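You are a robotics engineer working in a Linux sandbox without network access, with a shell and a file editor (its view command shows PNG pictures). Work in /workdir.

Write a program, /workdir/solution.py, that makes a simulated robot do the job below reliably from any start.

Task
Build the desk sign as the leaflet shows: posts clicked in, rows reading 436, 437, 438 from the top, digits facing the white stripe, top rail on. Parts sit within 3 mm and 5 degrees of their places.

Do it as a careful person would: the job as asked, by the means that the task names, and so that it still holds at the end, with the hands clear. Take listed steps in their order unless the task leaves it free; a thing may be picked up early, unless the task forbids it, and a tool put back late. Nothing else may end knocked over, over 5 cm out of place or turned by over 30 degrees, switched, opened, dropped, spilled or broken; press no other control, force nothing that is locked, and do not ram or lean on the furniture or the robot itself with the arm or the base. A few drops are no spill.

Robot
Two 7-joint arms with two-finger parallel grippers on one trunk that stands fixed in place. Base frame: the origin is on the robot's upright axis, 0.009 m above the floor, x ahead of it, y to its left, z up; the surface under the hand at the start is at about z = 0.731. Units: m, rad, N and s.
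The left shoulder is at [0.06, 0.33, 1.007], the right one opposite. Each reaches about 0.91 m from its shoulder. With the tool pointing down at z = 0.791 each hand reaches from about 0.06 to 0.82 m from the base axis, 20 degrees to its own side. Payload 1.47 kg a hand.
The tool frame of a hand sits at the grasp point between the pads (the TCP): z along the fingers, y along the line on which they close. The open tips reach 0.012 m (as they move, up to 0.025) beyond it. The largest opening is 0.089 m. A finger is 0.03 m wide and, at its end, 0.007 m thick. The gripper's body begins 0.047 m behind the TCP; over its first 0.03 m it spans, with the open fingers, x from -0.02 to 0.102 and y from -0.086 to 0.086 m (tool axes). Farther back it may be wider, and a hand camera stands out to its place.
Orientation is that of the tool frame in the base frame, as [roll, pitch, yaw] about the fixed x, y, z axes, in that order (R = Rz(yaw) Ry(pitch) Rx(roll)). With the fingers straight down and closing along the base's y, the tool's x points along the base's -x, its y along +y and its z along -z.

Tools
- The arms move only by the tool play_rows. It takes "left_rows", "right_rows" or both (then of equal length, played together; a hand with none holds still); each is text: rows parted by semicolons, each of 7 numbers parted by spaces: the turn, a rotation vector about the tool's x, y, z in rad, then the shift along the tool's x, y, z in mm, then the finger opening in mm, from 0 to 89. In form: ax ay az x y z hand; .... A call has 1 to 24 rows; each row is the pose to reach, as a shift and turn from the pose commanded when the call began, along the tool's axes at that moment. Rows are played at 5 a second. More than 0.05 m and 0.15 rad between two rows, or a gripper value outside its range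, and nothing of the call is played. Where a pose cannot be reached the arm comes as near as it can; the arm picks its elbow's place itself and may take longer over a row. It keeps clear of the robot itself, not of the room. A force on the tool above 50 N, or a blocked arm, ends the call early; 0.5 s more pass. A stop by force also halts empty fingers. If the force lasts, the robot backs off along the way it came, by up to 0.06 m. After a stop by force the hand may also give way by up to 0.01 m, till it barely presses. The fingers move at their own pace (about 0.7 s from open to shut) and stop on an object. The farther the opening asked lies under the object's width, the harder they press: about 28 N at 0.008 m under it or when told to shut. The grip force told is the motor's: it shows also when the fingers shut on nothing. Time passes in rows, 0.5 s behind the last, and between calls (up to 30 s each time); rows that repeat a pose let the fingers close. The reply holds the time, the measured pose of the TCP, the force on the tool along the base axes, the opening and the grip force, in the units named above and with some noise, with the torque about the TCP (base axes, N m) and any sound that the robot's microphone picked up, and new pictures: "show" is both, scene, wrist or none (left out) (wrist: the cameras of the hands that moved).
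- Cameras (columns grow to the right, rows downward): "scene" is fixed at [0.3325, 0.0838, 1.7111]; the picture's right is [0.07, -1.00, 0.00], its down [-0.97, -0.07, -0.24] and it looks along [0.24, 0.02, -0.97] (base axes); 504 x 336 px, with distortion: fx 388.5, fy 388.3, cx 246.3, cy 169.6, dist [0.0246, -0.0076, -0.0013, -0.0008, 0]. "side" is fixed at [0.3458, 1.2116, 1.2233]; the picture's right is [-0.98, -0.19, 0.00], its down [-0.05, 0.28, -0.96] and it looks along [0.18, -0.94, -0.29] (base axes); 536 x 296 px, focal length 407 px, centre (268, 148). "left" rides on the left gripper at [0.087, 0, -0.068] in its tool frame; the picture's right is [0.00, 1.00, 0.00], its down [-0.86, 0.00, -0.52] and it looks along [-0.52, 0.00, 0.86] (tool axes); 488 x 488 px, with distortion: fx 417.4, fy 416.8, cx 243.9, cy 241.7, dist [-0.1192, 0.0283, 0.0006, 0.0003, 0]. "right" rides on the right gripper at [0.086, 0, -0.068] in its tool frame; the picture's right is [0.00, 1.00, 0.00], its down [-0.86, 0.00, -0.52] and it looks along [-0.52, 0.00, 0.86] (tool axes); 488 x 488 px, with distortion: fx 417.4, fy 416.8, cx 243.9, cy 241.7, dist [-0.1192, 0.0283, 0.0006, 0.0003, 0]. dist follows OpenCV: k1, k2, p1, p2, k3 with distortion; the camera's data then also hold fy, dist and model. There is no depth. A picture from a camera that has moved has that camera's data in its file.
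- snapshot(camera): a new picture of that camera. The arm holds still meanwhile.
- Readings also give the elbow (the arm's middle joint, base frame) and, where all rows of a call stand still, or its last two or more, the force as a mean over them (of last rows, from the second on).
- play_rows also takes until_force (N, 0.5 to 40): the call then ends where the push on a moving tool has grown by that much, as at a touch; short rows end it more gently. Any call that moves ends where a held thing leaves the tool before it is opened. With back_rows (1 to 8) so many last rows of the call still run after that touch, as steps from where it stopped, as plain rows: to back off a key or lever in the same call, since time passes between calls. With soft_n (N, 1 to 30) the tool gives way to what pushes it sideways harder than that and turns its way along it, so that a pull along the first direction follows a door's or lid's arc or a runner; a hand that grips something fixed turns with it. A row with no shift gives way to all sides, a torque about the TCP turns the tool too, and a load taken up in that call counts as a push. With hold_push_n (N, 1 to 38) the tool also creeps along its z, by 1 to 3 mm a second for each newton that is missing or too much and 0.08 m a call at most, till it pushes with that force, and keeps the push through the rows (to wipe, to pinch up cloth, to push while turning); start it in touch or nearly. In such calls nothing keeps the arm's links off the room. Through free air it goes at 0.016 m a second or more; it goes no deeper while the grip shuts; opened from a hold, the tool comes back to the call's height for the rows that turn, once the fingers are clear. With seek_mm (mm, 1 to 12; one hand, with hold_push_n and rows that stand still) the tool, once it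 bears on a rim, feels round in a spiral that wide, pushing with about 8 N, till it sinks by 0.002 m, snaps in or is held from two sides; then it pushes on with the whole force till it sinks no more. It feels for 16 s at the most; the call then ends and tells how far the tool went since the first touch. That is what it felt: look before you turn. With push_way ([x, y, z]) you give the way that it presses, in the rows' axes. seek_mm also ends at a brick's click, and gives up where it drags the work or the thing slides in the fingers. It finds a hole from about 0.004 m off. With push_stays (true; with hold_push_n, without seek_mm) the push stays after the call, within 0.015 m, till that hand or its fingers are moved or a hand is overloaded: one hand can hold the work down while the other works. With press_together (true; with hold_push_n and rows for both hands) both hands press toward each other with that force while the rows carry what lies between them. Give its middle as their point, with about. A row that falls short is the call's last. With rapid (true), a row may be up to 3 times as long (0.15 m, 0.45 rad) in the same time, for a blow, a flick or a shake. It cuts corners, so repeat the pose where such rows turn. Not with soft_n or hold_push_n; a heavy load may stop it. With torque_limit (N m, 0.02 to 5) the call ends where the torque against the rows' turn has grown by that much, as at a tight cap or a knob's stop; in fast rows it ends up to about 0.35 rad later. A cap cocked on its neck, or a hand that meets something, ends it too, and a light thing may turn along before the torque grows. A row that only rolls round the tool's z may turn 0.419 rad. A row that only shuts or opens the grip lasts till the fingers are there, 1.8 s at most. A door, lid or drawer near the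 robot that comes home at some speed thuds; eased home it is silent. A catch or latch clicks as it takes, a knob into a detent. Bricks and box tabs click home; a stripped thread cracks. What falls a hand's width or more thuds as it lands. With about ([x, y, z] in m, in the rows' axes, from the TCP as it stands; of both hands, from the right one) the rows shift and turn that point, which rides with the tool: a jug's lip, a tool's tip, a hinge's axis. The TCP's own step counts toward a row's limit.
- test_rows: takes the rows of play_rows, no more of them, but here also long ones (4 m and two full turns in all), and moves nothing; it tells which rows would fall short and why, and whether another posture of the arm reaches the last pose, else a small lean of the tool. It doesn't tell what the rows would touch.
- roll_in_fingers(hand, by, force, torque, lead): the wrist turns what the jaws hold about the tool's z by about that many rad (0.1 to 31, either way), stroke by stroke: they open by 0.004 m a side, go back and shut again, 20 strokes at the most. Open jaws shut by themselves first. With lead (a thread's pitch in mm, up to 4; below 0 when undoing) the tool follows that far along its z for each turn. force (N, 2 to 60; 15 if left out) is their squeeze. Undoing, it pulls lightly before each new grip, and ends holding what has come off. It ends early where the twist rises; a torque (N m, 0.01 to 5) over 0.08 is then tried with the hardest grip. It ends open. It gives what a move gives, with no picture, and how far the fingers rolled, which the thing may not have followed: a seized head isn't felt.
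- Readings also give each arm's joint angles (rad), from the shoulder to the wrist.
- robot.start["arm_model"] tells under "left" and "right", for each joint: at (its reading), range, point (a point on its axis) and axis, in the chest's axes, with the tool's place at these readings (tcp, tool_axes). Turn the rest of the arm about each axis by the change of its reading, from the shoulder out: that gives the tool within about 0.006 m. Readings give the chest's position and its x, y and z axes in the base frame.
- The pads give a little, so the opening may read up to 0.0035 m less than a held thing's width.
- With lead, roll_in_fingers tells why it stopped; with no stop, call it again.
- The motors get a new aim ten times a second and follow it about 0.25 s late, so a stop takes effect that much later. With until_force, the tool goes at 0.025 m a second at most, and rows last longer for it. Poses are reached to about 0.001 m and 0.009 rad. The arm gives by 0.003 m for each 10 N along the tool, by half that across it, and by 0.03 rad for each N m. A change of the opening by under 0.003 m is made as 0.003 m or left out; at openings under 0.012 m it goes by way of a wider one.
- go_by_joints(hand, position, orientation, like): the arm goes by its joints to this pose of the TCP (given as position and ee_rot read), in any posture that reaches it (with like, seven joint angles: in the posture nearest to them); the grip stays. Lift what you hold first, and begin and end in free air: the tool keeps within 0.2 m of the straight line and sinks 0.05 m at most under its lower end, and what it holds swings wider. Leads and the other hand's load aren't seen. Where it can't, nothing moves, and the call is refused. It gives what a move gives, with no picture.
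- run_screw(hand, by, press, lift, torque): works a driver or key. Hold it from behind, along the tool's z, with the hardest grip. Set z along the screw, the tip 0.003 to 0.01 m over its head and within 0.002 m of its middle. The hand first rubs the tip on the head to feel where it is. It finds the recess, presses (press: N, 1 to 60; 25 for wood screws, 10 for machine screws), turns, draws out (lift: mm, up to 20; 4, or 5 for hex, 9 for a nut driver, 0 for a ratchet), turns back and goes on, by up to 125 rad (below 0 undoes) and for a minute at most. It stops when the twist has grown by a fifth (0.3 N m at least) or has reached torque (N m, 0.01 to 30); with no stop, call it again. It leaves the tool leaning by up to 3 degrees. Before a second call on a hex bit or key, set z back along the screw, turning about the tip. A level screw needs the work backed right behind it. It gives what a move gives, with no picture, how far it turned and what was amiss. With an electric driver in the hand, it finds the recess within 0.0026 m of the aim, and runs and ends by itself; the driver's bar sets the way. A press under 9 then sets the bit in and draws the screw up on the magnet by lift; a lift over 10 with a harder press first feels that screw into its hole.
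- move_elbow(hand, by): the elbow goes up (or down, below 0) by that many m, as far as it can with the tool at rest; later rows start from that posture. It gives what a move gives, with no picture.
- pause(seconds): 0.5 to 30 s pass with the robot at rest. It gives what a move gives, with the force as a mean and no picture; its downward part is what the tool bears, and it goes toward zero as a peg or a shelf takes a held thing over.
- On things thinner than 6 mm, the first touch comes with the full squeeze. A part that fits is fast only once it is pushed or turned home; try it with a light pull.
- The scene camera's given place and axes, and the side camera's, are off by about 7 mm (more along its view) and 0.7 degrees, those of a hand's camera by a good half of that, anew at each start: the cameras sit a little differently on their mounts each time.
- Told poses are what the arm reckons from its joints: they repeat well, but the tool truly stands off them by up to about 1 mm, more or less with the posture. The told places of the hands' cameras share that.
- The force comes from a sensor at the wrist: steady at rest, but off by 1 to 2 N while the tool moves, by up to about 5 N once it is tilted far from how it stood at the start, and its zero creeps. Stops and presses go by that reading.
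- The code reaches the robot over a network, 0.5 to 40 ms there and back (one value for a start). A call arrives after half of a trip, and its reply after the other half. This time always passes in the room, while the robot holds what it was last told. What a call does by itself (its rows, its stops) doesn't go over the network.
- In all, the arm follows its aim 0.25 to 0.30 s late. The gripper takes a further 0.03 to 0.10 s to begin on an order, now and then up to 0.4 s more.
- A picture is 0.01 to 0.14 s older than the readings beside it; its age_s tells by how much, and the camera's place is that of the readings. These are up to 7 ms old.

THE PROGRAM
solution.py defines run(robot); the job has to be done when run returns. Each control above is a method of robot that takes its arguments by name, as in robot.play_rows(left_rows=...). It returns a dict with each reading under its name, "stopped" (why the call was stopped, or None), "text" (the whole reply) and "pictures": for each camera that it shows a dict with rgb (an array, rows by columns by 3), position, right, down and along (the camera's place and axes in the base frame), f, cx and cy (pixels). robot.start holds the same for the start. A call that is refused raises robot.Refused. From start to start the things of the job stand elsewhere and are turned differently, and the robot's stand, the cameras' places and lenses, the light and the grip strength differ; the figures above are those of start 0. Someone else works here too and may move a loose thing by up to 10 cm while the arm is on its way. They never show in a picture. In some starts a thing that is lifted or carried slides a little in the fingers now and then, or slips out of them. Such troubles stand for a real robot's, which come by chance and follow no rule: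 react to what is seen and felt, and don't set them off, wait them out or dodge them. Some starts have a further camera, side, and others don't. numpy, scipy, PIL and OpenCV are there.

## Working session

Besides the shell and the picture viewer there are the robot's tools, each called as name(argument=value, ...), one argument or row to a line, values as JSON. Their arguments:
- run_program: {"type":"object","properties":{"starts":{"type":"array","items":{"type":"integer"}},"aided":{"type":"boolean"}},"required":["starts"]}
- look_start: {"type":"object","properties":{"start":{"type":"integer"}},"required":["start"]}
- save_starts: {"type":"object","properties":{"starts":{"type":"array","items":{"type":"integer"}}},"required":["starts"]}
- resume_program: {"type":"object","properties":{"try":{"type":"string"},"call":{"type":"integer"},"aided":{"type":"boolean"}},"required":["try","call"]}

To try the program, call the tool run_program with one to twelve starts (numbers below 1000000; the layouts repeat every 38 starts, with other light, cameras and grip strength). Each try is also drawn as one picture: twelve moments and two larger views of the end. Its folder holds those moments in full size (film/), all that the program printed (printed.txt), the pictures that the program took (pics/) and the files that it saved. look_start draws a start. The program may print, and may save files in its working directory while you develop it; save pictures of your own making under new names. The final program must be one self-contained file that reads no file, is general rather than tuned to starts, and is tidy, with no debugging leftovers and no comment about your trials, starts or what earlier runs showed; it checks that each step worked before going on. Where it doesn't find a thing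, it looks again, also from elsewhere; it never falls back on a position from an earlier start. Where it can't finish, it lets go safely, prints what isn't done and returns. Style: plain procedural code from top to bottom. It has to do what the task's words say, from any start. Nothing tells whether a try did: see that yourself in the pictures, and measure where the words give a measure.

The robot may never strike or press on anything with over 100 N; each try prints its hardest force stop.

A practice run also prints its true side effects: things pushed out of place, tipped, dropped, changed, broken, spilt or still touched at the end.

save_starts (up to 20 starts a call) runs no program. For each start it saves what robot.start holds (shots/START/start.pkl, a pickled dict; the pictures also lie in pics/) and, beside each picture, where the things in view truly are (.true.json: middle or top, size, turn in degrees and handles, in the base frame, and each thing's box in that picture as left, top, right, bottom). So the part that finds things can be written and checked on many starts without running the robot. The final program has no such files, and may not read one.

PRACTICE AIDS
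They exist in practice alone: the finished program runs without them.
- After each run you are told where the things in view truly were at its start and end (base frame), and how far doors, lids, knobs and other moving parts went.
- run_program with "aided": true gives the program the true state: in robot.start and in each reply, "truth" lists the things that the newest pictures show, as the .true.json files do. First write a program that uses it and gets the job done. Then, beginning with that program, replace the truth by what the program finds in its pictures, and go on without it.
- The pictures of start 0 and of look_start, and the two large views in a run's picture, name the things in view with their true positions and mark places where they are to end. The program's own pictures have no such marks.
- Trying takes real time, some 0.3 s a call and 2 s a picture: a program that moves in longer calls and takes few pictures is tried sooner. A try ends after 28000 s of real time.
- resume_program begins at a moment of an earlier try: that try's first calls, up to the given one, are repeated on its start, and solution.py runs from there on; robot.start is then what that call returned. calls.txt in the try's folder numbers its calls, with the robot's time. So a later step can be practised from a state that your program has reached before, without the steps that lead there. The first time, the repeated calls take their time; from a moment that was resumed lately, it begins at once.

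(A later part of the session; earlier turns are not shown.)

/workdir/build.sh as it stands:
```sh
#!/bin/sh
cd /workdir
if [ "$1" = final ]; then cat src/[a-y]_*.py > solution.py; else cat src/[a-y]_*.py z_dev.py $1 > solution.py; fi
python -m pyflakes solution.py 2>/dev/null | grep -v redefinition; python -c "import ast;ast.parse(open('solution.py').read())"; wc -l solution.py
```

```bash
cd /workdir; cat src/k_work.py
```

```text
# ---------------------------------------------------------------- the work

# The force (N) and the stride (m) of the first push on a part, and of later ones.
PUSHES = {"post": ((38, 0.003), (40, 0.007)), "tile": ((8, 0.003), (12, 0.003)), "rail": ((15, 0.003), (35, 0.003))}


def close_in(hand, part, grasp, width):
    """From the stand-off to the grasp, feeling its way, and shuts the fingers on the part."""
    goal = part.pose @ grasp
    move(hand, goal @ frame(-0.015 * Z), 0.005, until_force=6)
    if not slide_to(hand, goal, goal[:3, 2], 4):
        short = (goal[:3, 3] - tool(hand)[:3, 3]) @ goal[:3, 2]
        move(hand, tool(hand) @ frame(-(0.03 if short > 0.003 else 0.003) * Z), 0.01)
        if short > 0.003:
            lose(part, "the fingers met something on the way to it")
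    grip(hand, 0)
    if not -0.0045 < opening(hand) - width < 0.003:
        grip(hand, max(width, opening(hand)) + PLAY)
        move(hand, tool(hand) @ frame(-STANDOFF * Z), 0.01, until_force=10)
        lose(part, "the fingers did not close on it")
    in_hand = np.linalg.inv(tool(hand)) @ squared(part.pose, pads(hand, width))
    part.hand, part.in_hand, part.width, part.gripped, now.held = hand, in_hand, width, opening(hand), part


def slide_to(hand, goal, direction, limit):
    """Lines up with the goal, then goes to it along the direction in short rows; tells whether it met nothing."""
    ahead = (goal[:3, 3] - tool(hand)[:3, 3]) @ direction
    return follow(hand, line(frame(-ahead * direction) @ goal, goal, int(abs(ahead) / 0.002) + 1), until_force=limit)


def let_go(hand, width):
    grip(hand, width + PLAY)
    move(hand, tool(hand) @ frame(-STANDOFF * Z), 0.005, until_force=10)


def pick(part):
    """Takes a part where it lies, after a last look from just above it, and lifts it."""
    options = ways_to_pick(part, now.grips[part.kind])
    if not options or options[0][0] > 2 * HAND_OVER:
        options = sorted(options + ways_to_pick(part, odd_grips(part)), key=lambda option: option[0])
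    if not options:
        shove(part)
        lose(part, "it had to be pushed clear")
    _, hand, grasp, width = options[0]
    park(OTHER[hand])
    if wandered(hand) > 0.6:
        park(hand)
    now.gap[hand] = width + PLAY
    travel(hand, part.pose @ grasp @ frame(-STANDOFF * Z))
    fitted = fit([photo(hand)], part, part.pose, spread((2, 2, 0.5), (1, 1, 1.5)), 3).part
    if fitted.share < 0.45 or length(difference(fitted.pose, part.pose)[:3]) > 0.005:
        lose(part, "it is not where it was")
    part.pose = fitted.pose
    close_in(hand, part, grasp, width)
    lying = tool(hand)
    if not move(hand, raised(lying, 0.025), 0.005, until_force=9):
        move(hand, lying)
        now.held = None
        let_go(hand, width)
        lose(part, "it does not lift")


def read_in_hand(tile):
    """Shows the front of a held tile to the other hand's camera."""
    watcher = OTHER[tile.hand]
    poses, costs = in_the_air(tile)
    costs += 8 * (poses[:, :3, 0] @ unit(np.array([-0.4, SIDE[watcher], 0.4])))
    park(watcher)
    travel(tile.hand, poses[costs.argmin()] @ np.linalg.inv(tile.in_hand))
    front = -tile.pose[:3, 0]
    bearing, slope = np.degrees([np.arctan2(front[1], -front[0]), np.arccos(front[2])])
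    measure(tile, [vantage(watcher, tile.pose[:3, 3], bearing, min(slope, 65), 0.2), photo(tile.hand)])
    if not tile.known:
        tile.in_hand = tile.in_hand @ turn(Z, 180)
        raise Trouble("its digit can't be read")


def hand_over(part):
    """Passes the held part to the other hand, in the air over the mat."""
    giver, taker, grips, held_by = part.hand, OTHER[part.hand], now.grips[part.kind], part.width
    fits = finger_gaps(grips.poses, grips.widths, placed(np.linalg.inv(part.in_hand), finger_room(held_by))) > 0.003
    poses, costs = in_the_air(part)
    meetings = []
    for total, _, grasp, width in rank_grasps(part, grips, {taker: np.where(fits, 0, np.inf)})[:12]:
        together = total + costs + air_costs(part, taker, poses @ grasp, width)
        meetings += [(together[k], poses[k], grasp, width) for k in np.argsort(together)[:1] if together[k] < np.inf]
    if not meetings:
        raise Trouble("the other hand can't take it over")
    _, pose, grasp, width = min(meetings, key=lambda meeting: meeting[0])
    park(taker)
    travel(giver, pose @ np.linalg.inv(part.in_hand))
    now.gap[taker] = width + PLAY
    travel(taker, part.pose @ grasp @ frame(-STANDOFF * Z))
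    before = part.pose
    measure(part, [photo(taker), photo(giver)])
    if length(difference(part.pose, before) * [1, 1, 1, 0.04, 0.04, 0.04]) > 0.007:
        raise Trouble("it sits otherwise in the fingers than was planned")
    close_in(taker, part, grasp, width)
    let_go(giver, held_by)
    park(giver)


def best_release(part, reluctance=0.5):
    """The pose in which the held part is best let go, or None if its hand can't bring it there as it is held."""
    poses, costs = releases(part)[0], placing_costs(part, np.linalg.inv(part.in_hand)[None], [part.width])[part.hand][:, 0]
    return poses[np.argmin(costs + reluctance * length(difference(poses, part.pose)[:, 3:]))] if costs.min() < 20 else None


def insert(part):
    """Lines the held part up over its place under both hands' cameras, lets it in and lets go."""
    hand, watcher = part.hand, OTHER[part.hand]
    over = lambda release, gap: raised(release, place(part)[2, 3] + entry(part) + gap - release[2, 3])
    park(watcher)
    travel(hand, over(best_release(part), 0.028) @ np.linalg.inv(part.in_hand))
    mouth = on_foot(*part.place[:2], {"post": 25, "tile": POST_SHOULDER - 15, "rail": part.place[2] - 15}[part.kind])[:3, 3]
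    bearing = SIDE[watcher] * (15 + 40 * abs(tool(hand)[:3, 1] @ now.foot[:3, 1]))
    view = vantage(watcher, mouth, bearing, 60, 0.24, apply(part.pose, part.shape.edges[::6, 0]),
                   part.pose[2, 3] - best_release(part)[2, 3])
    offset, misses = np.zeros(3), 0
    for _ in range(10):
        measure(part, [view or photo(watcher), photo(hand)])
        view, release = None, best_release(part, 5)
        error = None if release is None else difference(part.pose, over(release, 0.004))
        if release is None or length(error[3:]) > 0.5:
            raise Trouble("it sits otherwise in the fingers than was planned")
        if length(error[:3]) > 0.002 or length(error[3:]) > 0.015:
            if not move(hand, over(release, 0.004) @ np.linalg.inv(part.in_hand), 0.004, until_force=5):
                move(hand, raised(tool(hand), 0.01), 0.005)
            continue
        tip = apply(part.pose, part.shape.middle) + (part.pose[:3, 2] * (POST_LOW - 57.5) * MM if part.kind == "post" else 0)
        shift = np.append((release[:3, 3] - tip)[:2], release[2, 3] - part.pose[2, 3] - 0.002 * (part.kind != "tile"))
        slide_to(hand, frame(shift + offset) @ tool(hand), -Z, 6)
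        depth = place(part)[2, 3] + entry(part) - part.pose[2, 3]
        if depth > {"post": 0.008, "tile": 0.017, "rail": 0.003}[part.kind]:
            now.held = None
            let_go(hand, part.width)
            return [photo(watcher), photo(hand)]
        move(hand, raised(tool(hand), depth + 0.005), 0.004)
        misses += 1
        offset = spin(2.4 * misses * Z) @ X * 0.0006 * np.sqrt(misses - 1)
    raise Trouble("it does not go in")


def poise(part, start, end):
    """Brings shut finger tips over a point on top of a part, so that they can go on down to the end.

    Returns the hand and its pose less the point. Where the hand has to lean to get there, its fingers stay
    a little apart, so that a post's peg catches between them.
    """
    yaws, leans = np.array(list(itertools.product(range(0, 360, 15), range(-24, 25, 4)))).T
    stances = frame(rotation=now.foot[:3, :3]) @ turn(Z, yaws) @ turn(X, leans) @ turn(Y, 180) @ frame(-tip_depth(0) * Z)
    costs = rate((frame(np.array([start, end]) + 0.003 * Z)[:, None] @ stances).reshape(-1, 4, 4), 0.0, scene_boxes(part))
    for hand in HANDS:
        costs[hand] = costs[hand].reshape(2, -1).max(0) + np.abs(leans) / 10
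        costs[hand] += 0.3 * length(difference(stances, tool(hand))[:, 3:]) + 2 * length(tool(hand)[:2, 3] - start[:2])
    hand = min(HANDS, key=lambda hand: costs[hand].min())
    if costs[hand].min() == np.inf:
        raise Trouble("no finger tip can get at it")
    k = costs[hand].argmin()
    poses, other = frame([end, start, start + 0.06 * Z]) @ stances[k], arm_boxes(OTHER[hand])
    if min(*clearance(placed(poses, hand_boxes(0)), other), *clearance(link_boxes(hand, postures(hand, poses)[0]), other)) < 0.03:
        park(OTHER[hand])
    now.gap[hand] = 0.003 * bool(leans[k])
    travel(hand, frame(start + 0.02 * Z) @ stances[k])
    grip(hand, now.gap[hand])
    return hand, stances[k]


def press(part, limit, stride):
    """Pushes a part from above with the finger tips, stride by stride, till it clicks or takes the limit's force."""
    top = {"post": POST_TOP, "tile": TILE[2] / 2, "rail": RAIL[2] / 2}[part.kind] * MM * now.scale * Z
    start, end = apply(part.pose, top), apply(place(part), top)
    hand, stance = poise(part, start, end)
    unloaded, pushed = force(hand), np.zeros(3)
    slide_to(hand, frame(np.append(start[:2], end[2] - 0.003)) @ stance, -Z, 3)
    for _ in range(30):
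        load, to_go = force(hand) - unloaded, (frame(end) @ stance)[:3, 3] - tool(hand)[:3, 3]
        slid_off = to_go[2] > 0.012
        if now.clicked or load[2] > limit or slid_off:
            break
        sideways = (to_go * 0.7 + load * 0.25 * MM).clip(-0.0015, 0.0015)
        step = np.append(sideways[:2], -stride)
        pushed += step
        if not play(hand, frame(step @ tool(hand)[:3, :3])[None]):
            pushed[:] = 0
            if "left the tool" not in now.readings["text"]:     # a peg between the finger tips counts as a held thing
                break
    play(hand, frame(np.outer((0.25, 0.5, 0.75, 1), -pushed) @ tool(hand)[:3, :3]))
    for height in (0.005, 0.055):
        move(hand, raised(tool(hand), height))


def shove(part):
    """Pushes a part that no grasp has room for toward freer ground, with shut finger tips from the side."""
    hand, pose, shift = way_to_shove(part)
    park(OTHER[hand])
    now.gap[hand] = 0
    travel(hand, pose @ frame(-STANDOFF * Z))
    move(hand, pose @ frame(-0.015 * Z), 0.005, until_force=6)
    if not slide_to(hand, pose, pose[:3, 2], 3):
        move(hand, raised(tool(hand), 0.001))
    move(hand, frame(shift) @ tool(hand), 0.003, until_force=5)
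    move(hand, frame(-0.003 * unit(shift)) @ tool(hand))
    move(hand, tool(hand) @ frame(-STANDOFF * Z), 0.005, until_force=10)


def height_over_place(part):
    return part.pose[2, 3] - place(part)[2, 3]


def stands_in_place(part):
    """Whether the part is known to be in its socket, in its grooves or on its pegs, home or not."""
    offset = min(difference(part.pose @ part.shape.same[:1 if part.kind == "tile" else None], place(part)), key=length)
    return length(offset[:2]) < 0.002 and -0.008 < offset[2] < entry(part) and length(offset[3:]) < 0.15


def bring(part):
    """Takes a part from wherever it is to its place and lets go of it; returns views of it there."""
    if now.held is None:
        pick(part)
    if part.kind == "tile" and not part.known:
        read_in_hand(part)
    for _ in range(4):
        if best_release(part) is not None:
            now.clicked = False
            return insert(part)
        hand_over(part)
    raise Trouble("no grasp suits its place")


def check_place(part, views):
    """Makes sure that a part is in its place: by these views, or else by looking for it."""
    part.last = part.pose
    if not seen_in_place(part, views):
        find(part)
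    if not stands_in_place(part):
        raise Trouble("it is not in its place")


def settle(part):
    """Gets a part that stands in its place all the way home: a post is heard to click, the others are seen to be down."""
    if now.clicked if part.kind == "post" else part.kind == "tile" and height_over_place(part) < 0.0025:
        return
    now.clicked = False
    press(part, *PUSHES[part.kind][part.pressed])
    part.pressed = True
    if part.kind == "post" and now.clicked:
        return
    check_place(part, front_views(part))
    if part.kind == "post" or height_over_place(part) > 0.0025:
        raise Trouble("it has not gone home")


def persist(name, action, *arguments):
    """Has a few goes at something that may not work out at once."""
    for _ in range(3):
        try:
            return action(*arguments)
        except SETBACKS as trouble:
            print("%s: %s" % (name, trouble))
    raise Trouble("%s did not work out" % name)


def stand_back():
    """Parks both hands, clear of the work."""
    for hand in HANDS:
        try:
            persist("taking the %s hand clear" % hand, park, hand)
        except Trouble as trouble:
            print(trouble)


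def install(part, spot, name):
    """Gets one part to its place, whatever state it is in, and looks again after each trouble."""
    part.place, part.troubles, part.pressed, now.clicked = spot, 0, False, False
    while part.troubles < 9:
        try:
            if now.held is None and part.pose is None:
                find(part)
            if now.held is not None or not stands_in_place(part):
                check_place(part, bring(part))
            if spot[2] >= 0:                            # part of the sign, not just laid on the mat
                settle(part)
                part.pose, part.seated = place(part), True
            return
        except SETBACKS as trouble:
            print("%s: %s" % (name, trouble))
            part.troubles += 1
            stand_back()
    raise Trouble("%s is not in" % name)
```

```bash
cd /workdir; cat src/l_main.py; cat src/a_head.py src/b_robot.py
```

```text
# ---------------------------------------------------------------- the whole job

def make_plan(rail):
    """The leaflet's steps: a part, its place on the board, and a name."""
    plan = [(parts_of("post")[k], (0, SOCKETS[k], 0), "post %d" % (k + 1)) for k in (1, 0, 2, 3)]
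    unused = parts_of("tile")
    for row, digits in enumerate(ROWS):
        for column, digit in enumerate(digits):
            spot = (0, SOCKETS[column] - 25, (row + 0.5) * TILE[2])
            fitting = [tile for tile in unused if tile.digit == digit]
            tile = (min(fitting, key=lambda tile: length(tile.pose[:3, 3] - board_point(*spot))) if fitting
                    else add_part("tile", digit=digit))
            unused = [other for other in unused if other is not tile]
            plan.append((tile, spot, "the %s of %s" % (digit, digits)))
    return plan + [(rail, (0, 0, POST_SHOULDER + RAIL[2] / 2), "the top rail")]


def rail_shut_in(plan):
    """Whether the sign, once it stands, would keep the hands from the rail."""
    rail, poses = plan[-1][0], [part.pose for part, _, _ in plan]
    for part, spot, _ in plan[:-1]:
        part.pose = on_foot(*spot)
    rail.place = plan[-1][1]
    options = ways_to_pick(rail, now.grips["rail"])
    for (part, _, _), pose in zip(plan, poses):
        part.pose = pose
    return not options or options[0][0] > HAND_OVER


def begin(robot):
    now.robot, now.readings, now.clicked = robot, robot.start, False
    now.foot, now.board, now.table, now.parts, now.held, now.album = None, None, 0.731, [], None, []
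    now.random = np.random.default_rng(0)
    now.gap, now.mount = {hand: OPEN for hand in HANDS}, {hand: np.eye(4) for hand in HANDS}
    now.white, now.mat_light = {}, {}
    now.camera = {hand: np.linalg.inv(tool(hand)) @ camera_pose(robot.start["pictures"][hand]) for hand in HANDS}
    for hand in HANDS:
        go_home(hand)


def put_down():
    """Lays the part that is held, if any, on the mat, where that is freest."""
    part = now.held
    if part is None:
        return
    spots = apply(now.board, np.array(list(itertools.product((-130, -100, -70), range(-90, 91, 30), [MAT]))) * MM * now.scale)
    points = apply(part.pose, part.shape.hull[:, 0])
    poses = frame(spots - np.append(points[:, :2].mean(0), points[:, 2].min()) + 0.02 * Z) @ tool(part.hand)
    gaps = clearance(placed(poses, carried_boxes(part.hand)), scene_boxes(part))
    travel(part.hand, poses[np.argmax(gaps + 0.05 * postures(part.hand, poses)[1].clip(-1, 0.2))])
    slide_to(part.hand, raised(tool(part.hand), -0.025), -Z, 3)
    now.held = None
    let_go(part.hand, part.width)


def withdraw():
    """Lets go of what is still held and takes both hands clear of the work."""
    try:
        persist("putting a part down", put_down)
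    except Trouble as trouble:
        print(trouble)
    stand_back()


def run(robot):
    begin(robot)
    plan = []
    try:
        views = persist("finding the work", survey)
        rail = add_part("rail")
        plan = make_plan(rail)
        persist("finding the rail", find, rail, views)
        remember(views)
        if rail_shut_in(plan):
            install(rail, (-100, 0, MAT + RAIL[2] / 2), "the rail, out of the way")
        for step in plan:
            install(*step)
        print("The sign is built.")
    except Exception as trouble:
        print("Giving up: %s." % trouble)
        print("Not done: %s." % (", ".join(name for part, _, name in plan if not part.seated) or "the whole sign"))
    withdraw()
"""Builds the desk sign: four posts, three rows of digit tiles, the top rail.

The hand cameras measure the kit and read the tiles. Each part is then picked, lined up under both cameras, let in,
pressed home and checked. A part that slides in the fingers is measured anew; one that is lost is looked for.
"""
import itertools
from types import SimpleNamespace

import cv2
import numpy as np
from scipy.linalg import block_diag
from scipy.spatial.transform import Rotation

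MM = 0.001
HANDS = ("left", "right")
SIDE = {"left": 1, "right": -1}
OTHER = {"left": "right", "right": "left"}
X, Y, Z = np.eye(3)

# All that is known at the moment: the robot, its readings, the kit and the parts.
now = SimpleNamespace()


class Trouble(Exception):
    """A step did not work out; the caller looks again and has another go."""


SETBACKS = (Trouble, ValueError, IndexError)            # the last two come from a search that is left with no candidates


# ---------------------------------------------------------------- geometry

def frame(position=(0, 0, 0), rotation=np.eye(3)):
    """4 x 4 poses from positions and rotation matrices (single or stacked)."""
    position, rotation = np.asarray(position, float), np.asarray(rotation, float)
    pose = np.zeros(np.broadcast_shapes(position.shape[:-1], rotation.shape[:-2]) + (4, 4))
    pose[..., :3, :3], pose[..., :3, 3], pose[..., 3, 3] = rotation, position, 1
    return pose


def spin(vector):
    """Rotation matrices from rotation vectors."""
    vector = np.asarray(vector, float)
    return Rotation.from_rotvec(vector.reshape(-1, 3)).as_matrix().reshape(vector.shape + (3,))


def turn(axis, degrees):
    return frame(rotation=spin(np.multiply.outer(np.radians(degrees), axis)))


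def apply(pose, points):
    return points @ np.swapaxes(pose[..., :3, :3], -1, -2) + (pose[..., None, :3, 3] if pose.ndim > 2 else pose[:3, 3])


def nudged(pose, twist):
    """The pose shifted by twist[:3] and turned about its origin by twist[3:], in base axes."""
    return frame(pose[..., :3, 3] + twist[..., :3], spin(twist[..., 3:]) @ pose[..., :3, :3])


def difference(pose, reference):
    """The twist that nudges the reference onto the pose."""
    relative = pose[..., :3, :3] @ np.swapaxes(reference[..., :3, :3], -1, -2)
    angles = Rotation.from_matrix(relative.reshape(-1, 3, 3)).as_rotvec().reshape(relative.shape[:-1])
    return np.concatenate([pose[..., :3, 3] - reference[..., :3, 3], angles], -1)


def raised(pose, height):
    return frame(np.multiply.outer(height, Z)) @ pose


def length(vectors):
    return np.linalg.norm(vectors, axis=-1)


def unit(vectors):
    return vectors / np.maximum(length(vectors), 1e-12)[..., None]


def blocks(spans, scale=1.0):
    """Boxes as (poses, half sizes) from rows of x0, x1, y0, y1, z0, z1 in mm."""
    spans = np.reshape(spans, (-1, 3, 2)) * MM * scale
    return frame(spans.mean(2)), np.abs(spans[..., 1] - spans[..., 0]) / 2


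def placed(pose, boxes):
    return pose[..., None, :, :] @ boxes[0], boxes[1]


def joined(groups):
    return np.concatenate([g[0] for g in groups], -3), np.concatenate([g[1] for g in groups])


def clearance(boxes, obstacles, far=0.04):
    """Least gap between each stacked set of boxes and the obstacles; below 0 they overlap."""
    (poses, halves), (fixed, sizes) = boxes, obstacles
    poses = poses.reshape(-1, len(halves), 4, 4)
    gaps = np.full(len(poses), far)
    extent = np.einsum("nbij,bj->nbi", np.abs(poses[..., :3, :3]), halves)
    for pose, size in zip(fixed, sizes):
        apart = np.abs(poses[..., :3, 3] - pose[:3, 3]) - extent - np.abs(pose[:3, :3]) @ size
        n, b = np.nonzero(apart.max(-1) < gaps.clip(0)[:, None])
        if len(n):
            local = np.linalg.inv(pose) @ poses[n, b]
            own = np.swapaxes(local[:, :3, :3], 1, 2)
            crossed = unit(np.cross(own[:, :, None], np.eye(3)).reshape(-1, 9, 3) + 1e-9)
            axes = np.concatenate([own, np.broadcast_to(np.eye(3), own.shape), crossed], 1)
            reach = np.abs(axes) @ size + (np.abs(axes @ local[:, :3, :3]) * halves[b, None]).sum(-1)
            np.minimum.at(gaps, n, (np.abs(axes @ local[:, :3, 3:])[..., 0] - reach).max(1))
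    return gaps


def hidden(eye, points, boxes, slack=0.0):
    """Which points have a box between them and the eye (a box around the eye does not count)."""
    inverse = np.linalg.inv(boxes[0])
    origin, halves = apply(inverse, eye[None]), (boxes[1][:, None] + slack).clip(0)
    rays = apply(inverse, points) - origin + 1e-12
    low, high = (-halves - origin) / rays, (halves - origin) / rays
    enter, leave = np.minimum(low, high).max(-1), np.maximum(low, high).min(-1)
    return ((enter < leave) & (enter < 1) & (enter > 0)).any(0)


# ---------------------------------------------------------------- the arms

REST = np.array([0.5, -0.3, -0.5, 1.7, -0.2, 1.5, -1.2])    # elbow up and a little outward
OPEN = 0.088


def tool(hand):
    angles = Rotation.from_euler("xyz", now.readings[hand + "_ee_rot"])
    return frame(now.readings[hand + "_position"], angles.as_matrix())


def joints(hand):
    return np.array(now.readings[hand + "_joint angles"])


def force(hand):
    return np.array(now.readings[hand + "_contact_force"])


def opening(hand):
    return float(np.clip(now.readings[hand + "_gripper_width"], 0, OPEN))


def tip_depth(gap):
    """How far the finger tips reach beyond the TCP at an opening."""
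    return np.sqrt(0.055 ** 2 - (gap / 2 - 0.009) ** 2) - 0.030


def pads(hand, gap):
    """The pose of the point between the pads where they hold a part."""
    return tool(hand) @ frame((tip_depth(gap) - 0.008) * Z)


def hand_boxes(gap):
    """The gripper with its camera and wrist, in the tool frame."""
    inner, tip = gap / 2 / MM, tip_depth(gap) / MM
    fingers = [(-x, x, s * (inner + y0), s * (inner + y1), tip - z1, tip - z0)
               for x, y0, y1, z0, z1 in ((15, 0, 6, 0, 38), (8, 6, 13, 6, 40), (16, 3, 20, 38, 55), (16, 3, 41, 51, 100))
               for s in (1, -1)]
    return blocks(fingers + [(-24, 24, -54, 54, -75, -47), (-38, 38, -54, 54, -150, -70), (67, 107, -17, 17, -88, -46),
                             (-57, 80, -22, 22, -122, -76), (-46, 46, -46, 46, -295, -150)])


def chain(hand, angles):
    """Tool poses, joint points and joint axes for stacked joint angles."""
    model = now.robot.start["arm_model"][hand]
    pose = frame(np.tile(now.readings["chest position"], (len(angles), 1)), np.transpose(now.readings["chest axes"]))
    points, axes = [], []
    for k, (point, axis) in enumerate(zip(np.array(model["point"]), unit(np.array(model["axis"])))):
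        points.append(pose[:, :3, :3] @ point + pose[:, :3, 3])
        axes.append(pose[:, :3, :3] @ axis)
        rotation = spin(np.outer(angles[:, k] - model["at"][k], axis))
        pose = pose @ frame(point - rotation @ point, rotation)
    return pose @ frame(model["tcp"], np.transpose(model["tool_axes"])), np.stack(points, 1), np.stack(axes, 1)


def link_boxes(hand, angles):
    """Upper arm and forearm as boxes in the base frame."""
    points = chain(hand, angles)[1]
    start, end = points[:, [0, 3]], points[:, [3, 5]]
    along = unit(end - start)
    across = unit(np.cross(along, Y + 1e-3))
    halves = np.c_[length(end - start)[0] / 2 + 0.05, np.full((2, 2), 0.055)]
    return frame((start + end) / 2, np.stack([along, across, np.cross(along, across)], -1)), halves


def arm_boxes(hand):
    links = link_boxes(hand, joints(hand)[None])
    return joined([placed(tool(hand), hand_boxes(opening(hand))), (links[0][0], links[1])])


def postures(hand, poses, seeds=None):
    """Joint angles for stacked tool poses, and the room (rad) they leave to the joints' limits."""
    limits = np.array(now.robot.start["arm_model"][hand]["range"])
    limits[3, 0] = 0.5                                           # the arm is straight here
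    angles = np.tile(REST, (len(poses), 1)) if seeds is None else np.array(seeds)
    for step in range(22):
        reached, points, axes = chain(hand, angles)
        if step == 0 and seeds is None:
            swing = np.einsum("nij,nik->njk", reached[:, :3, :3], poses[:, :3, :3])
            roll = np.arctan2(swing[:, 1, 0] - swing[:, 0, 1], swing[:, 0, 0] + swing[:, 1, 1])
            angles[:, 6] += roll * np.sum(axes[:, 6] * reached[:, :3, 2], -1)
            continue
        angles[:, 6] = (angles[:, 6] + np.pi) % (2 * np.pi) - np.pi if seeds is None else angles[:, 6]
        error = difference(poses, reached) * [1, 1, 1, 0.3, 0.3, 0.3]
        jacobian = np.concatenate([np.cross(axes, reached[:, None, :3, 3] - points), 0.3 * axes], -1)
        pull = (REST - angles) * [0.1, 0, 0.4, 0, 0.1, 0, 0] * (step < 16)
        normal = np.swapaxes(jacobian, 1, 2) @ jacobian + 2e-4 * np.eye(6)
        change = pull + (jacobian @ np.linalg.solve(normal, (error - (pull[:, None] @ jacobian)[:, 0])[..., None]))[..., 0]
        angles += change / np.maximum(1, np.abs(change).max(1, keepdims=True) / 0.5)
        angles[:, :6] = angles[:, :6].clip(*limits[:6].T)
    room = np.minimum(angles - limits[:, 0], limits[:, 1] - angles).min(1)
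    return angles, np.where(length(error) < 0.002, room, -1.0)


def note(reply):
    """Keeps the readings of a reply and any click in it, and watches over the part that is held."""
    now.readings, part = reply, now.held
    now.clicked |= any(word in line for line in reply["text"].splitlines() if "heard" in line for word in ("snap", "click"))
    if part is not None:
        part.pose = tool(part.hand) @ part.in_hand
        if opening(part.hand) < part.gripped - 0.003:
            now.held = None
            lose(part, "it slipped out of the fingers")
    return reply


def lose(part, why):
    """Marks a part as one that has to be looked for."""
    part.last, part.pose = part.pose, None
    raise Trouble(why)


def play(hand, steps, gap=None, **options):
    """Plays poses given in the tool frame as it stands; tells whether the call ran to its end."""
    now.gap[hand] = now.gap[hand] if gap is None else gap
    rows = [[*twist[3:], *twist[:3] / MM, now.gap[hand] / MM] for twist in difference(steps, np.eye(4))]
    text = "; ".join(" ".join("%.4f" % value for value in row) for row in rows)
    try:
        reply = note(now.robot.play_rows(**{hand + "_rows": text}, **options))
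    except now.robot.Refused as refusal:
        raise Trouble("move refused: %s" % refusal)
    return not reply["stopped"] and "out of reach" not in reply["text"]


def grip(hand, gap):
    play(hand, np.eye(4)[None], gap)


def line(start, end, count):
    return nudged(start, np.outer(np.arange(1, count + 1) / count, difference(end, start)))


def follow(hand, path, **options):
    """Plays a list of base-frame poses, in as many calls as that takes; it ends where the hand is stopped or falls short."""
    for chunk in np.array_split(path, -(-len(path) // 24)):
        if not play(hand, np.linalg.inv(tool(hand)) @ chunk, **options) or length(difference(chunk[-1], tool(hand))[3:]) > 0.1:
            return False
    return True


def row_count(start, end, stride):
    twist = difference(end, start)
    return int(max(length(twist[:3]) / stride, length(twist[3:]) / 0.12)) + 1


def rows_along(corners, stride):
    return np.concatenate([line(a, b, row_count(a, b, stride)) for a, b in zip(corners, corners[1:])])


def move(hand, goal, stride=0.02, **options):
    """Straight to the goal in rows of the given length."""
    return follow(hand, rows_along([tool(hand), goal], stride), **options)


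def free_hands():
    return [hand for hand in HANDS if now.held is None or now.held.hand != hand]


def carried_boxes(hand):
    """The hand and what it holds, in the tool frame."""
    boxes = hand_boxes(max(opening(hand), now.gap[hand]))
    if hand not in free_hands():
        boxes = joined([boxes, placed(now.held.in_hand, now.held.shape.boxes)])
    return boxes


def arm_gaps(hand, poses, seeds, obstacles):
    """How far the upper arm and forearm keep from the obstacles with the tool at each pose; -1 where it is out of reach."""
    angles, room = postures(hand, poses, np.broadcast_to(seeds, (len(poses), 7)))
    return np.where(room > 0, clearance(link_boxes(hand, angles), obstacles), -1)


def exits(hand, pose, posture, obstacles):
    """Points to which a hand can go from a pose straight and without turning, and the gaps that it has there."""
    outward = SIDE[hand] * Y
    ways = unit(np.array([Z, -X, outward, Z - X, outward - X, Z + outward, Z - X + outward, -pose[:3, 2]]))
    shifts = ways[:, None] * np.arange(0, 0.245, 0.01)[:, None]
    gaps = clearance(placed(frame(shifts) @ pose, carried_boxes(hand)), obstacles).reshape(shifts.shape[:2])
    wanted = np.minimum(0.012, min(0.01, gaps[0, 0] - 0.002) + 0.1 * length(shifts[..., :2]))
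    free = np.logical_and.accumulate(gaps >= wanted, 1) & np.isin(np.arange(25), (3, 7, 12, 18, 24))
    shifts, gaps = np.vstack([np.zeros(3), shifts[free]]), np.append(gaps[0, 0], gaps[free])
    keep = arm_gaps(hand, frame(shifts) @ pose, posture, obstacles) > 0
    keep[0] = True
    return pose[:3, 3] + shifts[keep], gaps[keep]


def route(hand, goal, posture):
    """Legs of a free path to the goal: straight out, across with the wrist turning the way its joints do, and straight in."""
    start, obstacles = tool(hand), joined([scene_boxes(now.held), arm_boxes(OTHER[hand])])
    (outs, out_gaps), (ins, in_gaps) = exits(hand, start, joints(hand), obstacles), exits(hand, goal, posture, obstacles)
    i, j = np.indices((len(outs), len(ins))).reshape(2, -1)
    span = length(outs[i] - ins[j])
    low = np.maximum(0, now.table + 0.13 - outs[i, 2]) + np.maximum(0, now.table + 0.13 - ins[j, 2])
    order = np.argsort(length(outs[i] - outs[0]) + span + length(ins[j] - ins[0])
                       + 3 * low * (span > 0.08) + 0.02 * (i > 0) + 0.02 * (j > 0))
    share = np.linspace(0, 1, 41)[:, None]
    seeds = joints(hand) + share * (posture - joints(hand))
    rotations = np.concatenate([[start[:3, :3]], chain(hand, seeds[1:-1])[0][:, :3, :3], [goal[:3, :3]]])
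    swing = length(difference(frame(rotation=rotations[1:]), frame(rotation=rotations[:-1]))).sum()
    arm_margin = min(0.01, clearance(link_boxes(hand, seeds[[0, -1]]), obstacles).min() - 0.005)
    for wanted, widening in ((0.015, 0.2), (0.004, 0.05)):
        tried = 0
        for batch in np.array_split(order, len(order) // 30 + 1):
            paths = frame(outs[i[batch], None] + share * (ins[j[batch]] - outs[i[batch]])[:, None], rotations)
            gaps = clearance(placed(paths, carried_boxes(hand)), obstacles).reshape(len(batch), -1)
            gone = widening * (span[batch, None] + 0.1 * swing)
            least = np.minimum(out_gaps[i[batch], None] + gone * share.T, in_gaps[j[batch], None] + gone * (1 - share.T)) - 0.002
            for path in paths[(gaps >= np.minimum(wanted, least)).all(1)][:8]:
                tried += 1
                if arm_gaps(hand, path[4:-1:4], seeds[4:-1:4], obstacles).min() > arm_margin:
                    count = int(max(length((path[0] - path[-1])[:3, 3]) / 0.035, swing / 0.1, np.ptp(seeds, axis=0).max() / 0.11)) + 1
                    across = path[np.unique(np.linspace(0, 40, count + 1).round().astype(int))]
                    legs = zip(([start, path[0]], across, [path[-1], goal]), (out_gaps[0], 2 * wanted, in_gaps[0]))
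                    return [rows_along(leg, np.clip(2 * gap, 0.012, 0.045)) for leg, gap in legs if np.ptp(leg, axis=0).max() > 1e-4]
            if tried > 60:
                break
    return None


def travel(hand, goal, posture=None):
    """Takes the hand to the goal through free air."""
    legs = route(hand, goal, postures(hand, goal[None])[0][0] if posture is None else posture)
    if legs is None:
        raise Trouble("no free way for the %s hand" % hand)
    for leg in legs:
        if not follow(hand, leg):
            raise Trouble("the %s hand was stopped on its way" % hand)
    miss = difference(goal, tool(hand))
    if length(miss[:3]) > 0.01 or length(miss[3:]) > 0.06:
        raise Trouble("the %s hand fell short" % hand)


def parking(hand):
    return frame([0.30, 0.42 * SIDE[hand], now.table + 0.36]) @ turn(Z, 60 * SIDE[hand]) @ turn(Y, 180)


def go_home(hand):
    """By the joints to the parking place, which also unwinds the arm."""
    goal = parking(hand)
    angles = Rotation.from_matrix(goal[:3, :3]).as_euler("xyz")
    try:
        note(now.robot.go_by_joints(hand=hand, position=goal[:3, 3].tolist(), orientation=angles.tolist(),
                                    like=postures(hand, goal[None])[0][0].tolist()))
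    except now.robot.Refused:
        return False
    return True


def wandered(hand):
    """How far (rad) an arm's joints are from the posture that is planned for its pose."""
    return np.abs(joints(hand) - postures(hand, tool(hand)[None])[0][0]).max()


def park(hand):
    """Takes a hand out of the way; if the other one bars that, it goes first."""
    goal = parking(hand)
    posture = postures(hand, goal[None])[0][0]
    if length(difference(goal, tool(hand))) > 0.05:
        if route(hand, goal, posture) is None:
            travel(OTHER[hand], parking(OTHER[hand]))
        travel(hand, goal, posture)
    if wandered(hand) > 0.25:
        go_home(hand)
```

```bash
cd /workdir/runs/036_start1039; ls pics | grep png | sed -n 1,200p | tr '\n' ' '; echo; head -c 900 pics/$(ls pics | grep json | sed -n 100p); echo; grep -c snapshot calls.txt; awk '$1<=385 && /snapshot/' calls.txt | wc -l
```

```text
000_left.png 000_right.png 000_scene.png 000_side.png 004_scene.png 006_left.png 011_right.png 016_left.png 019_left.png 023_left.png 026_left.png 029_left.png 036_right.png 039_right.png 043_right.png 050_right.png 053_right.png 058_left.png 060_left.png 064_left.png 072_left.png 081_right.png 082_left.png 085_right.png 086_left.png 090_right.png 091_left.png 108_left.png 116_right.png 117_left.png 119_right.png 120_left.png 125_right.png 126_left.png 142_left.png 152_right.png 153_left.png 156_right.png 157_left.png 161_right.png 162_left.png 179_left.png 188_right.png 189_left.png 191_right.png 192_left.png 196_right.png 197_left.png 203_left.png 209_left.png 229_left.png 240_right.png 241_left.png 243_right.png 244_left.png 250_right.png 251_left.png 258_left.png 269_right.png 270_left.png 273_right.png 274_left.png 279_right.png 280_left.png 288_left.png 300_right.png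 301_left.png 303_right.png 304_left.png 309_right.png 310_left.png 318_left.png 329_right.png 330_left.png 332_right.png 333_left.png 338_right.png 339_left.png 346_left.png 356_right.png 357_left.png 360_right.png 361_left.png 366_right.png 367_left.png 373_left.png 382_right.png 383_left.png 385_right.png 386_left.png 390_right.png 391_left.png 396_left.png 405_right.png 406_left.png 408_right.png 409_left.png 413_right.png 414_left.png 422_left.png 433_left.png 439_left.png 441_left.png 443_left.png 446_left.png 450_left.png 453_left.png 456_left.png 458_left.png 460_left.png 462_left.png 466_left.png 469_left.png 471_left.png 474_left.png 476_left.png 480_left.png 482_left.png 484_left.png 486_left.png 489_left.png 491_left.png 493_left.png 498_right.png 501_right.png 504_right.png 510_left.png 512_left.png 515_left.png 520_right.png 524_right.png 526_right.png 531_left.png 533_left.png 535_left.png 540_left.png 546_left.png 549_left.png 552_left.png 554_left.png 559_right.png 561_right.png 563_right.png 566_right.png 571_right.png 573_right.png 577_right.png 579_right.png 582_right.png 585_right.png 588_right.png 590_right.png 597_left.png 602_left.png 604_left.png 609_left.png 611_left.png 616_right.png 618_right.png 622_right.png 627_left.png 629_left.png 631_left.png 634_left.png 636_left.png 639_left.png 643_left.png 645_left.png 647_left.png 649_left.png 651_left.png 653_left.png 657_right.png 662_right.png 665_right.png 671_left.png 673_left.png 676_left.png 681_right.png 684_right.png 686_right.png 692_left.png 694_left.png 696_left.png 700_left.png 705_left.png 711_left.png 715_left.png 717_left.png 722_right.png 724_right.png 726_right.png 729_right.png 734_right.png 736_right.png 740_right.png 742_right.png 745_right.png 
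{"position": [0.6079, 0.5344, 0.9219], "right": [0.9928, 0.1192, 0.0037], "down": [0.1, -0.8482, 0.5201], "along": [0.0652, -0.516, -0.8541], "f": 417.4, "cx": 243.9, "cy": 241.7, "fy": 416.8, "dist": [-0.1192, 0.0283, 0.0006, 0.0003, 0], "model": "radial", "age_s": 0.026}
194
97
```

View /workdir/runs/036_start1039/film.png

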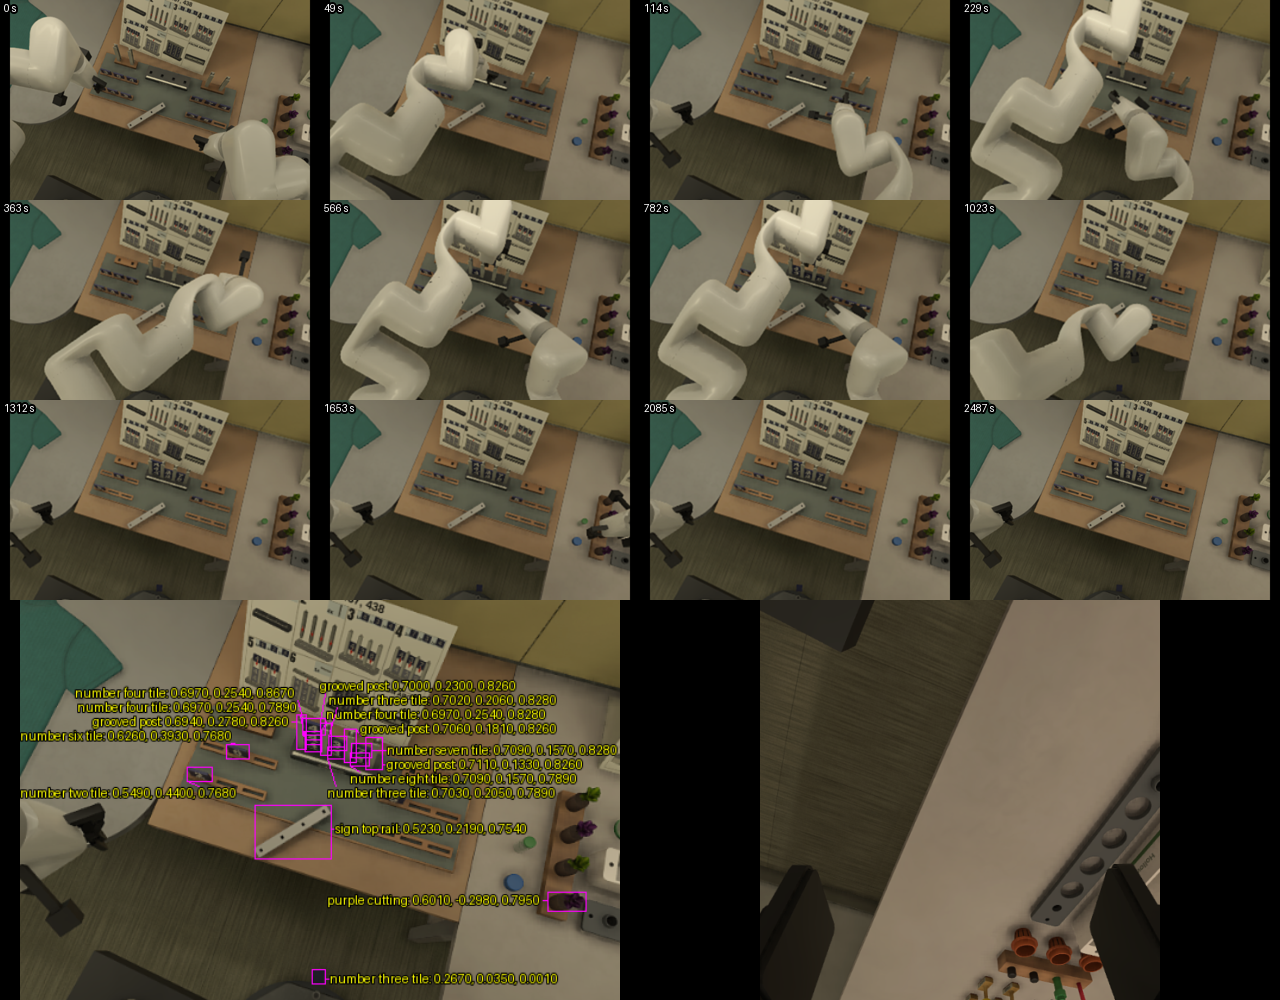

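```bash
cd /workdir; cat > solution.py <<'EOF'
def run(robot):
    print(robot.start["text"])
    for thing in robot.start.get("truth") or []:
        if "three" in str(thing):
            print(thing)
EOF
echo ok
```

```text
ok
```

resume_program(
  try="036_start1039",
  call=380,
  aided=true,
)

```text
start 1039: the program ran to its end; ended at 934 s after 0 calls; force stops 0; side effects: sign tile on the floor; picture: runs/037_start1039/film.png
truly, at the start (base frame, m): number four tile middle [0.556, 0.384, 0.768], turned -83.0 degrees; number three tile middle [0.62, 0.449, 0.768], turned -83.0 degrees; number eight tile middle [0.602, -0.003, 0.768], turned -83.0 degrees; number four tile middle [0.633, 0.337, 0.768], turned -83.0 degrees; number three tile middle [0.595, 0.053, 0.768], turned -83.0 degrees; number seven tile middle [0.673, 0.005, 0.768], turned -83.0 degrees; number four tile middle [0.68, -0.051, 0.768], turned -83.0 degrees; number three tile middle [0.562, 0.328, 0.768], turned -83.0 degrees; number six tile middle [0.626, 0.393, 0.768], turned -83.0 degrees; sign top rail middle [0.523, 0.219, 0.754], turned 146.0 degrees; grooved post middle [0.694, 0.425, 0.819], turned -83.0 degrees; grooved post middle [0.701, 0.367, 0.819], turned -83.0 degrees; grooved post middle [0.739, 0.048, 0.819], turned -83.0 degrees; grooved post middle [0.746, -0.01, 0.819], turned -83.0 degrees; number two tile middle [0.549, 0.44, 0.768], turned -83.0 degrees; number five tile middle [0.666, 0.062, 0.768], turned -83.0 degrees
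truly, at the end (base frame, m): number four tile middle [0.697, 0.254, 0.828], turned -83.0 degrees; number three tile middle [0.353, 0.035, 0.578], turned -82.0 degrees; number eight tile middle [0.709, 0.157, 0.789], turned -83.0 degrees; number four tile middle [0.697, 0.254, 0.789], turned -83.0 degrees; number three tile middle [0.702, 0.206, 0.828], turned -83.0 degrees; number seven tile middle [0.709, 0.157, 0.828], turned -83.0 degrees; number four tile middle [0.697, 0.254, 0.867], turned -83.0 degrees; number three tile middle [0.703, 0.205, 0.789], turned -83.0 degrees; number six tile middle [0.626, 0.393, 0.768], turned -83.0 degrees; sign top rail middle [0.523, 0.219, 0.754], turned 146.0 degrees; grooved post middle [0.694, 0.278, 0.826], turned -83.0 degrees; grooved post middle [0.7, 0.23, 0.826], turned -83.0 degrees; grooved post middle [0.706, 0.181, 0.826], turned -81.0 degrees; grooved post middle [0.711, 0.133, 0.826], turned -83.0 degrees; sign foot middle [0.703, 0.205, 0.759], turned -83.0 degrees; sign parts board middle [0.645, 0.198, 0.751], turned -83.0 degrees
t: 933.5
left_position: [0.6813, 0.2257, 0.9695]
left_ee_rot: [-3.138, 0.005, 1.687]
left_contact_force: [-0.5, 0.7, 0.2]
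left_wrist_torque: [-0.08, -0.07, 0.02]
left_gripper_width: 0.0
left_grip_force: 22.6
left_joint angles: [0.396, 0.599, -0.347, 1.236, 0.206, 1.34, 1.745]
left_elbow: [0.2568, 0.2669, 1.2211]
right_position: [0.3015, -0.4198, 1.0974]
right_ee_rot: [3.14, 0.002, 2.1]
right_contact_force: [-0.5, 0.7, -0.8]
right_wrist_torque: [-0.1, -0.1, 0.0]
right_gripper_width: 0.0888
right_grip_force: 0.1
right_joint angles: [0.665, -0.97, -0.539, 2.253, -0.447, 1.763, -1.854]
right_elbow: [-0.0941, -0.4852, 1.2101]
left joints allow a turn about the tool's z of: [5.061, -1.396]
chest position: [-0.0002, 0.0002, 1.0069]
chest axes: [[1.0, -0.0001, 0.0], [0.0001, 1.0, 0.0], [0.0, 0.0, 1.0]]
heard: thud
stopped in row 7 (left hand): the held thing left the tool; the commanded pose is now the measured one
{'name': 'number three tile', 'centre': [0.353, 0.035, 0.578], 'size': [0.043, 0.006, 0.039], 'yaw': -82.0, 'tilt': 41, 'foot_top_z': [0.557, 0.599]}
{'name': 'number three tile', 'centre': [0.702, 0.206, 0.828], 'size': [0.043, 0.006, 0.039], 'yaw': -83.0, 'tilt': 0, 'foot_top_z': [0.809, 0.848]}
{'name': 'number three tile', 'centre': [0.703, 0.205, 0.789], 'size': [0.043, 0.006, 0.039], 'yaw': -83.0, 'tilt': 0, 'foot_top_z': [0.77, 0.809]}
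```

```bash
cd /workdir; cp solution.py z_print.py; ./build.sh final; cmp solution.py final_v32.py && echo restored
```

```text
1917 solution.py
restored
```

```bash
cd /workdir; cmp solution.py runs/036_start999331/solution.py && echo "same as last tried"; grep -n "^import\|^from" solution.py; grep -nE "open\(|pickle|imwrite|imread|np\.load|np\.save|truth|sleep" solution.py; python -m pyflakes solution.py; python -c "import solution; print(callable(solution.run))"
```

```text
same as last tried
6:import itertools
7:from types import SimpleNamespace
9:import cv2
10:import numpy as np
11:from scipy.linalg import block_diag
12:from scipy.spatial.transform import Rotation
True
python3.13: No module named pyflakes
```

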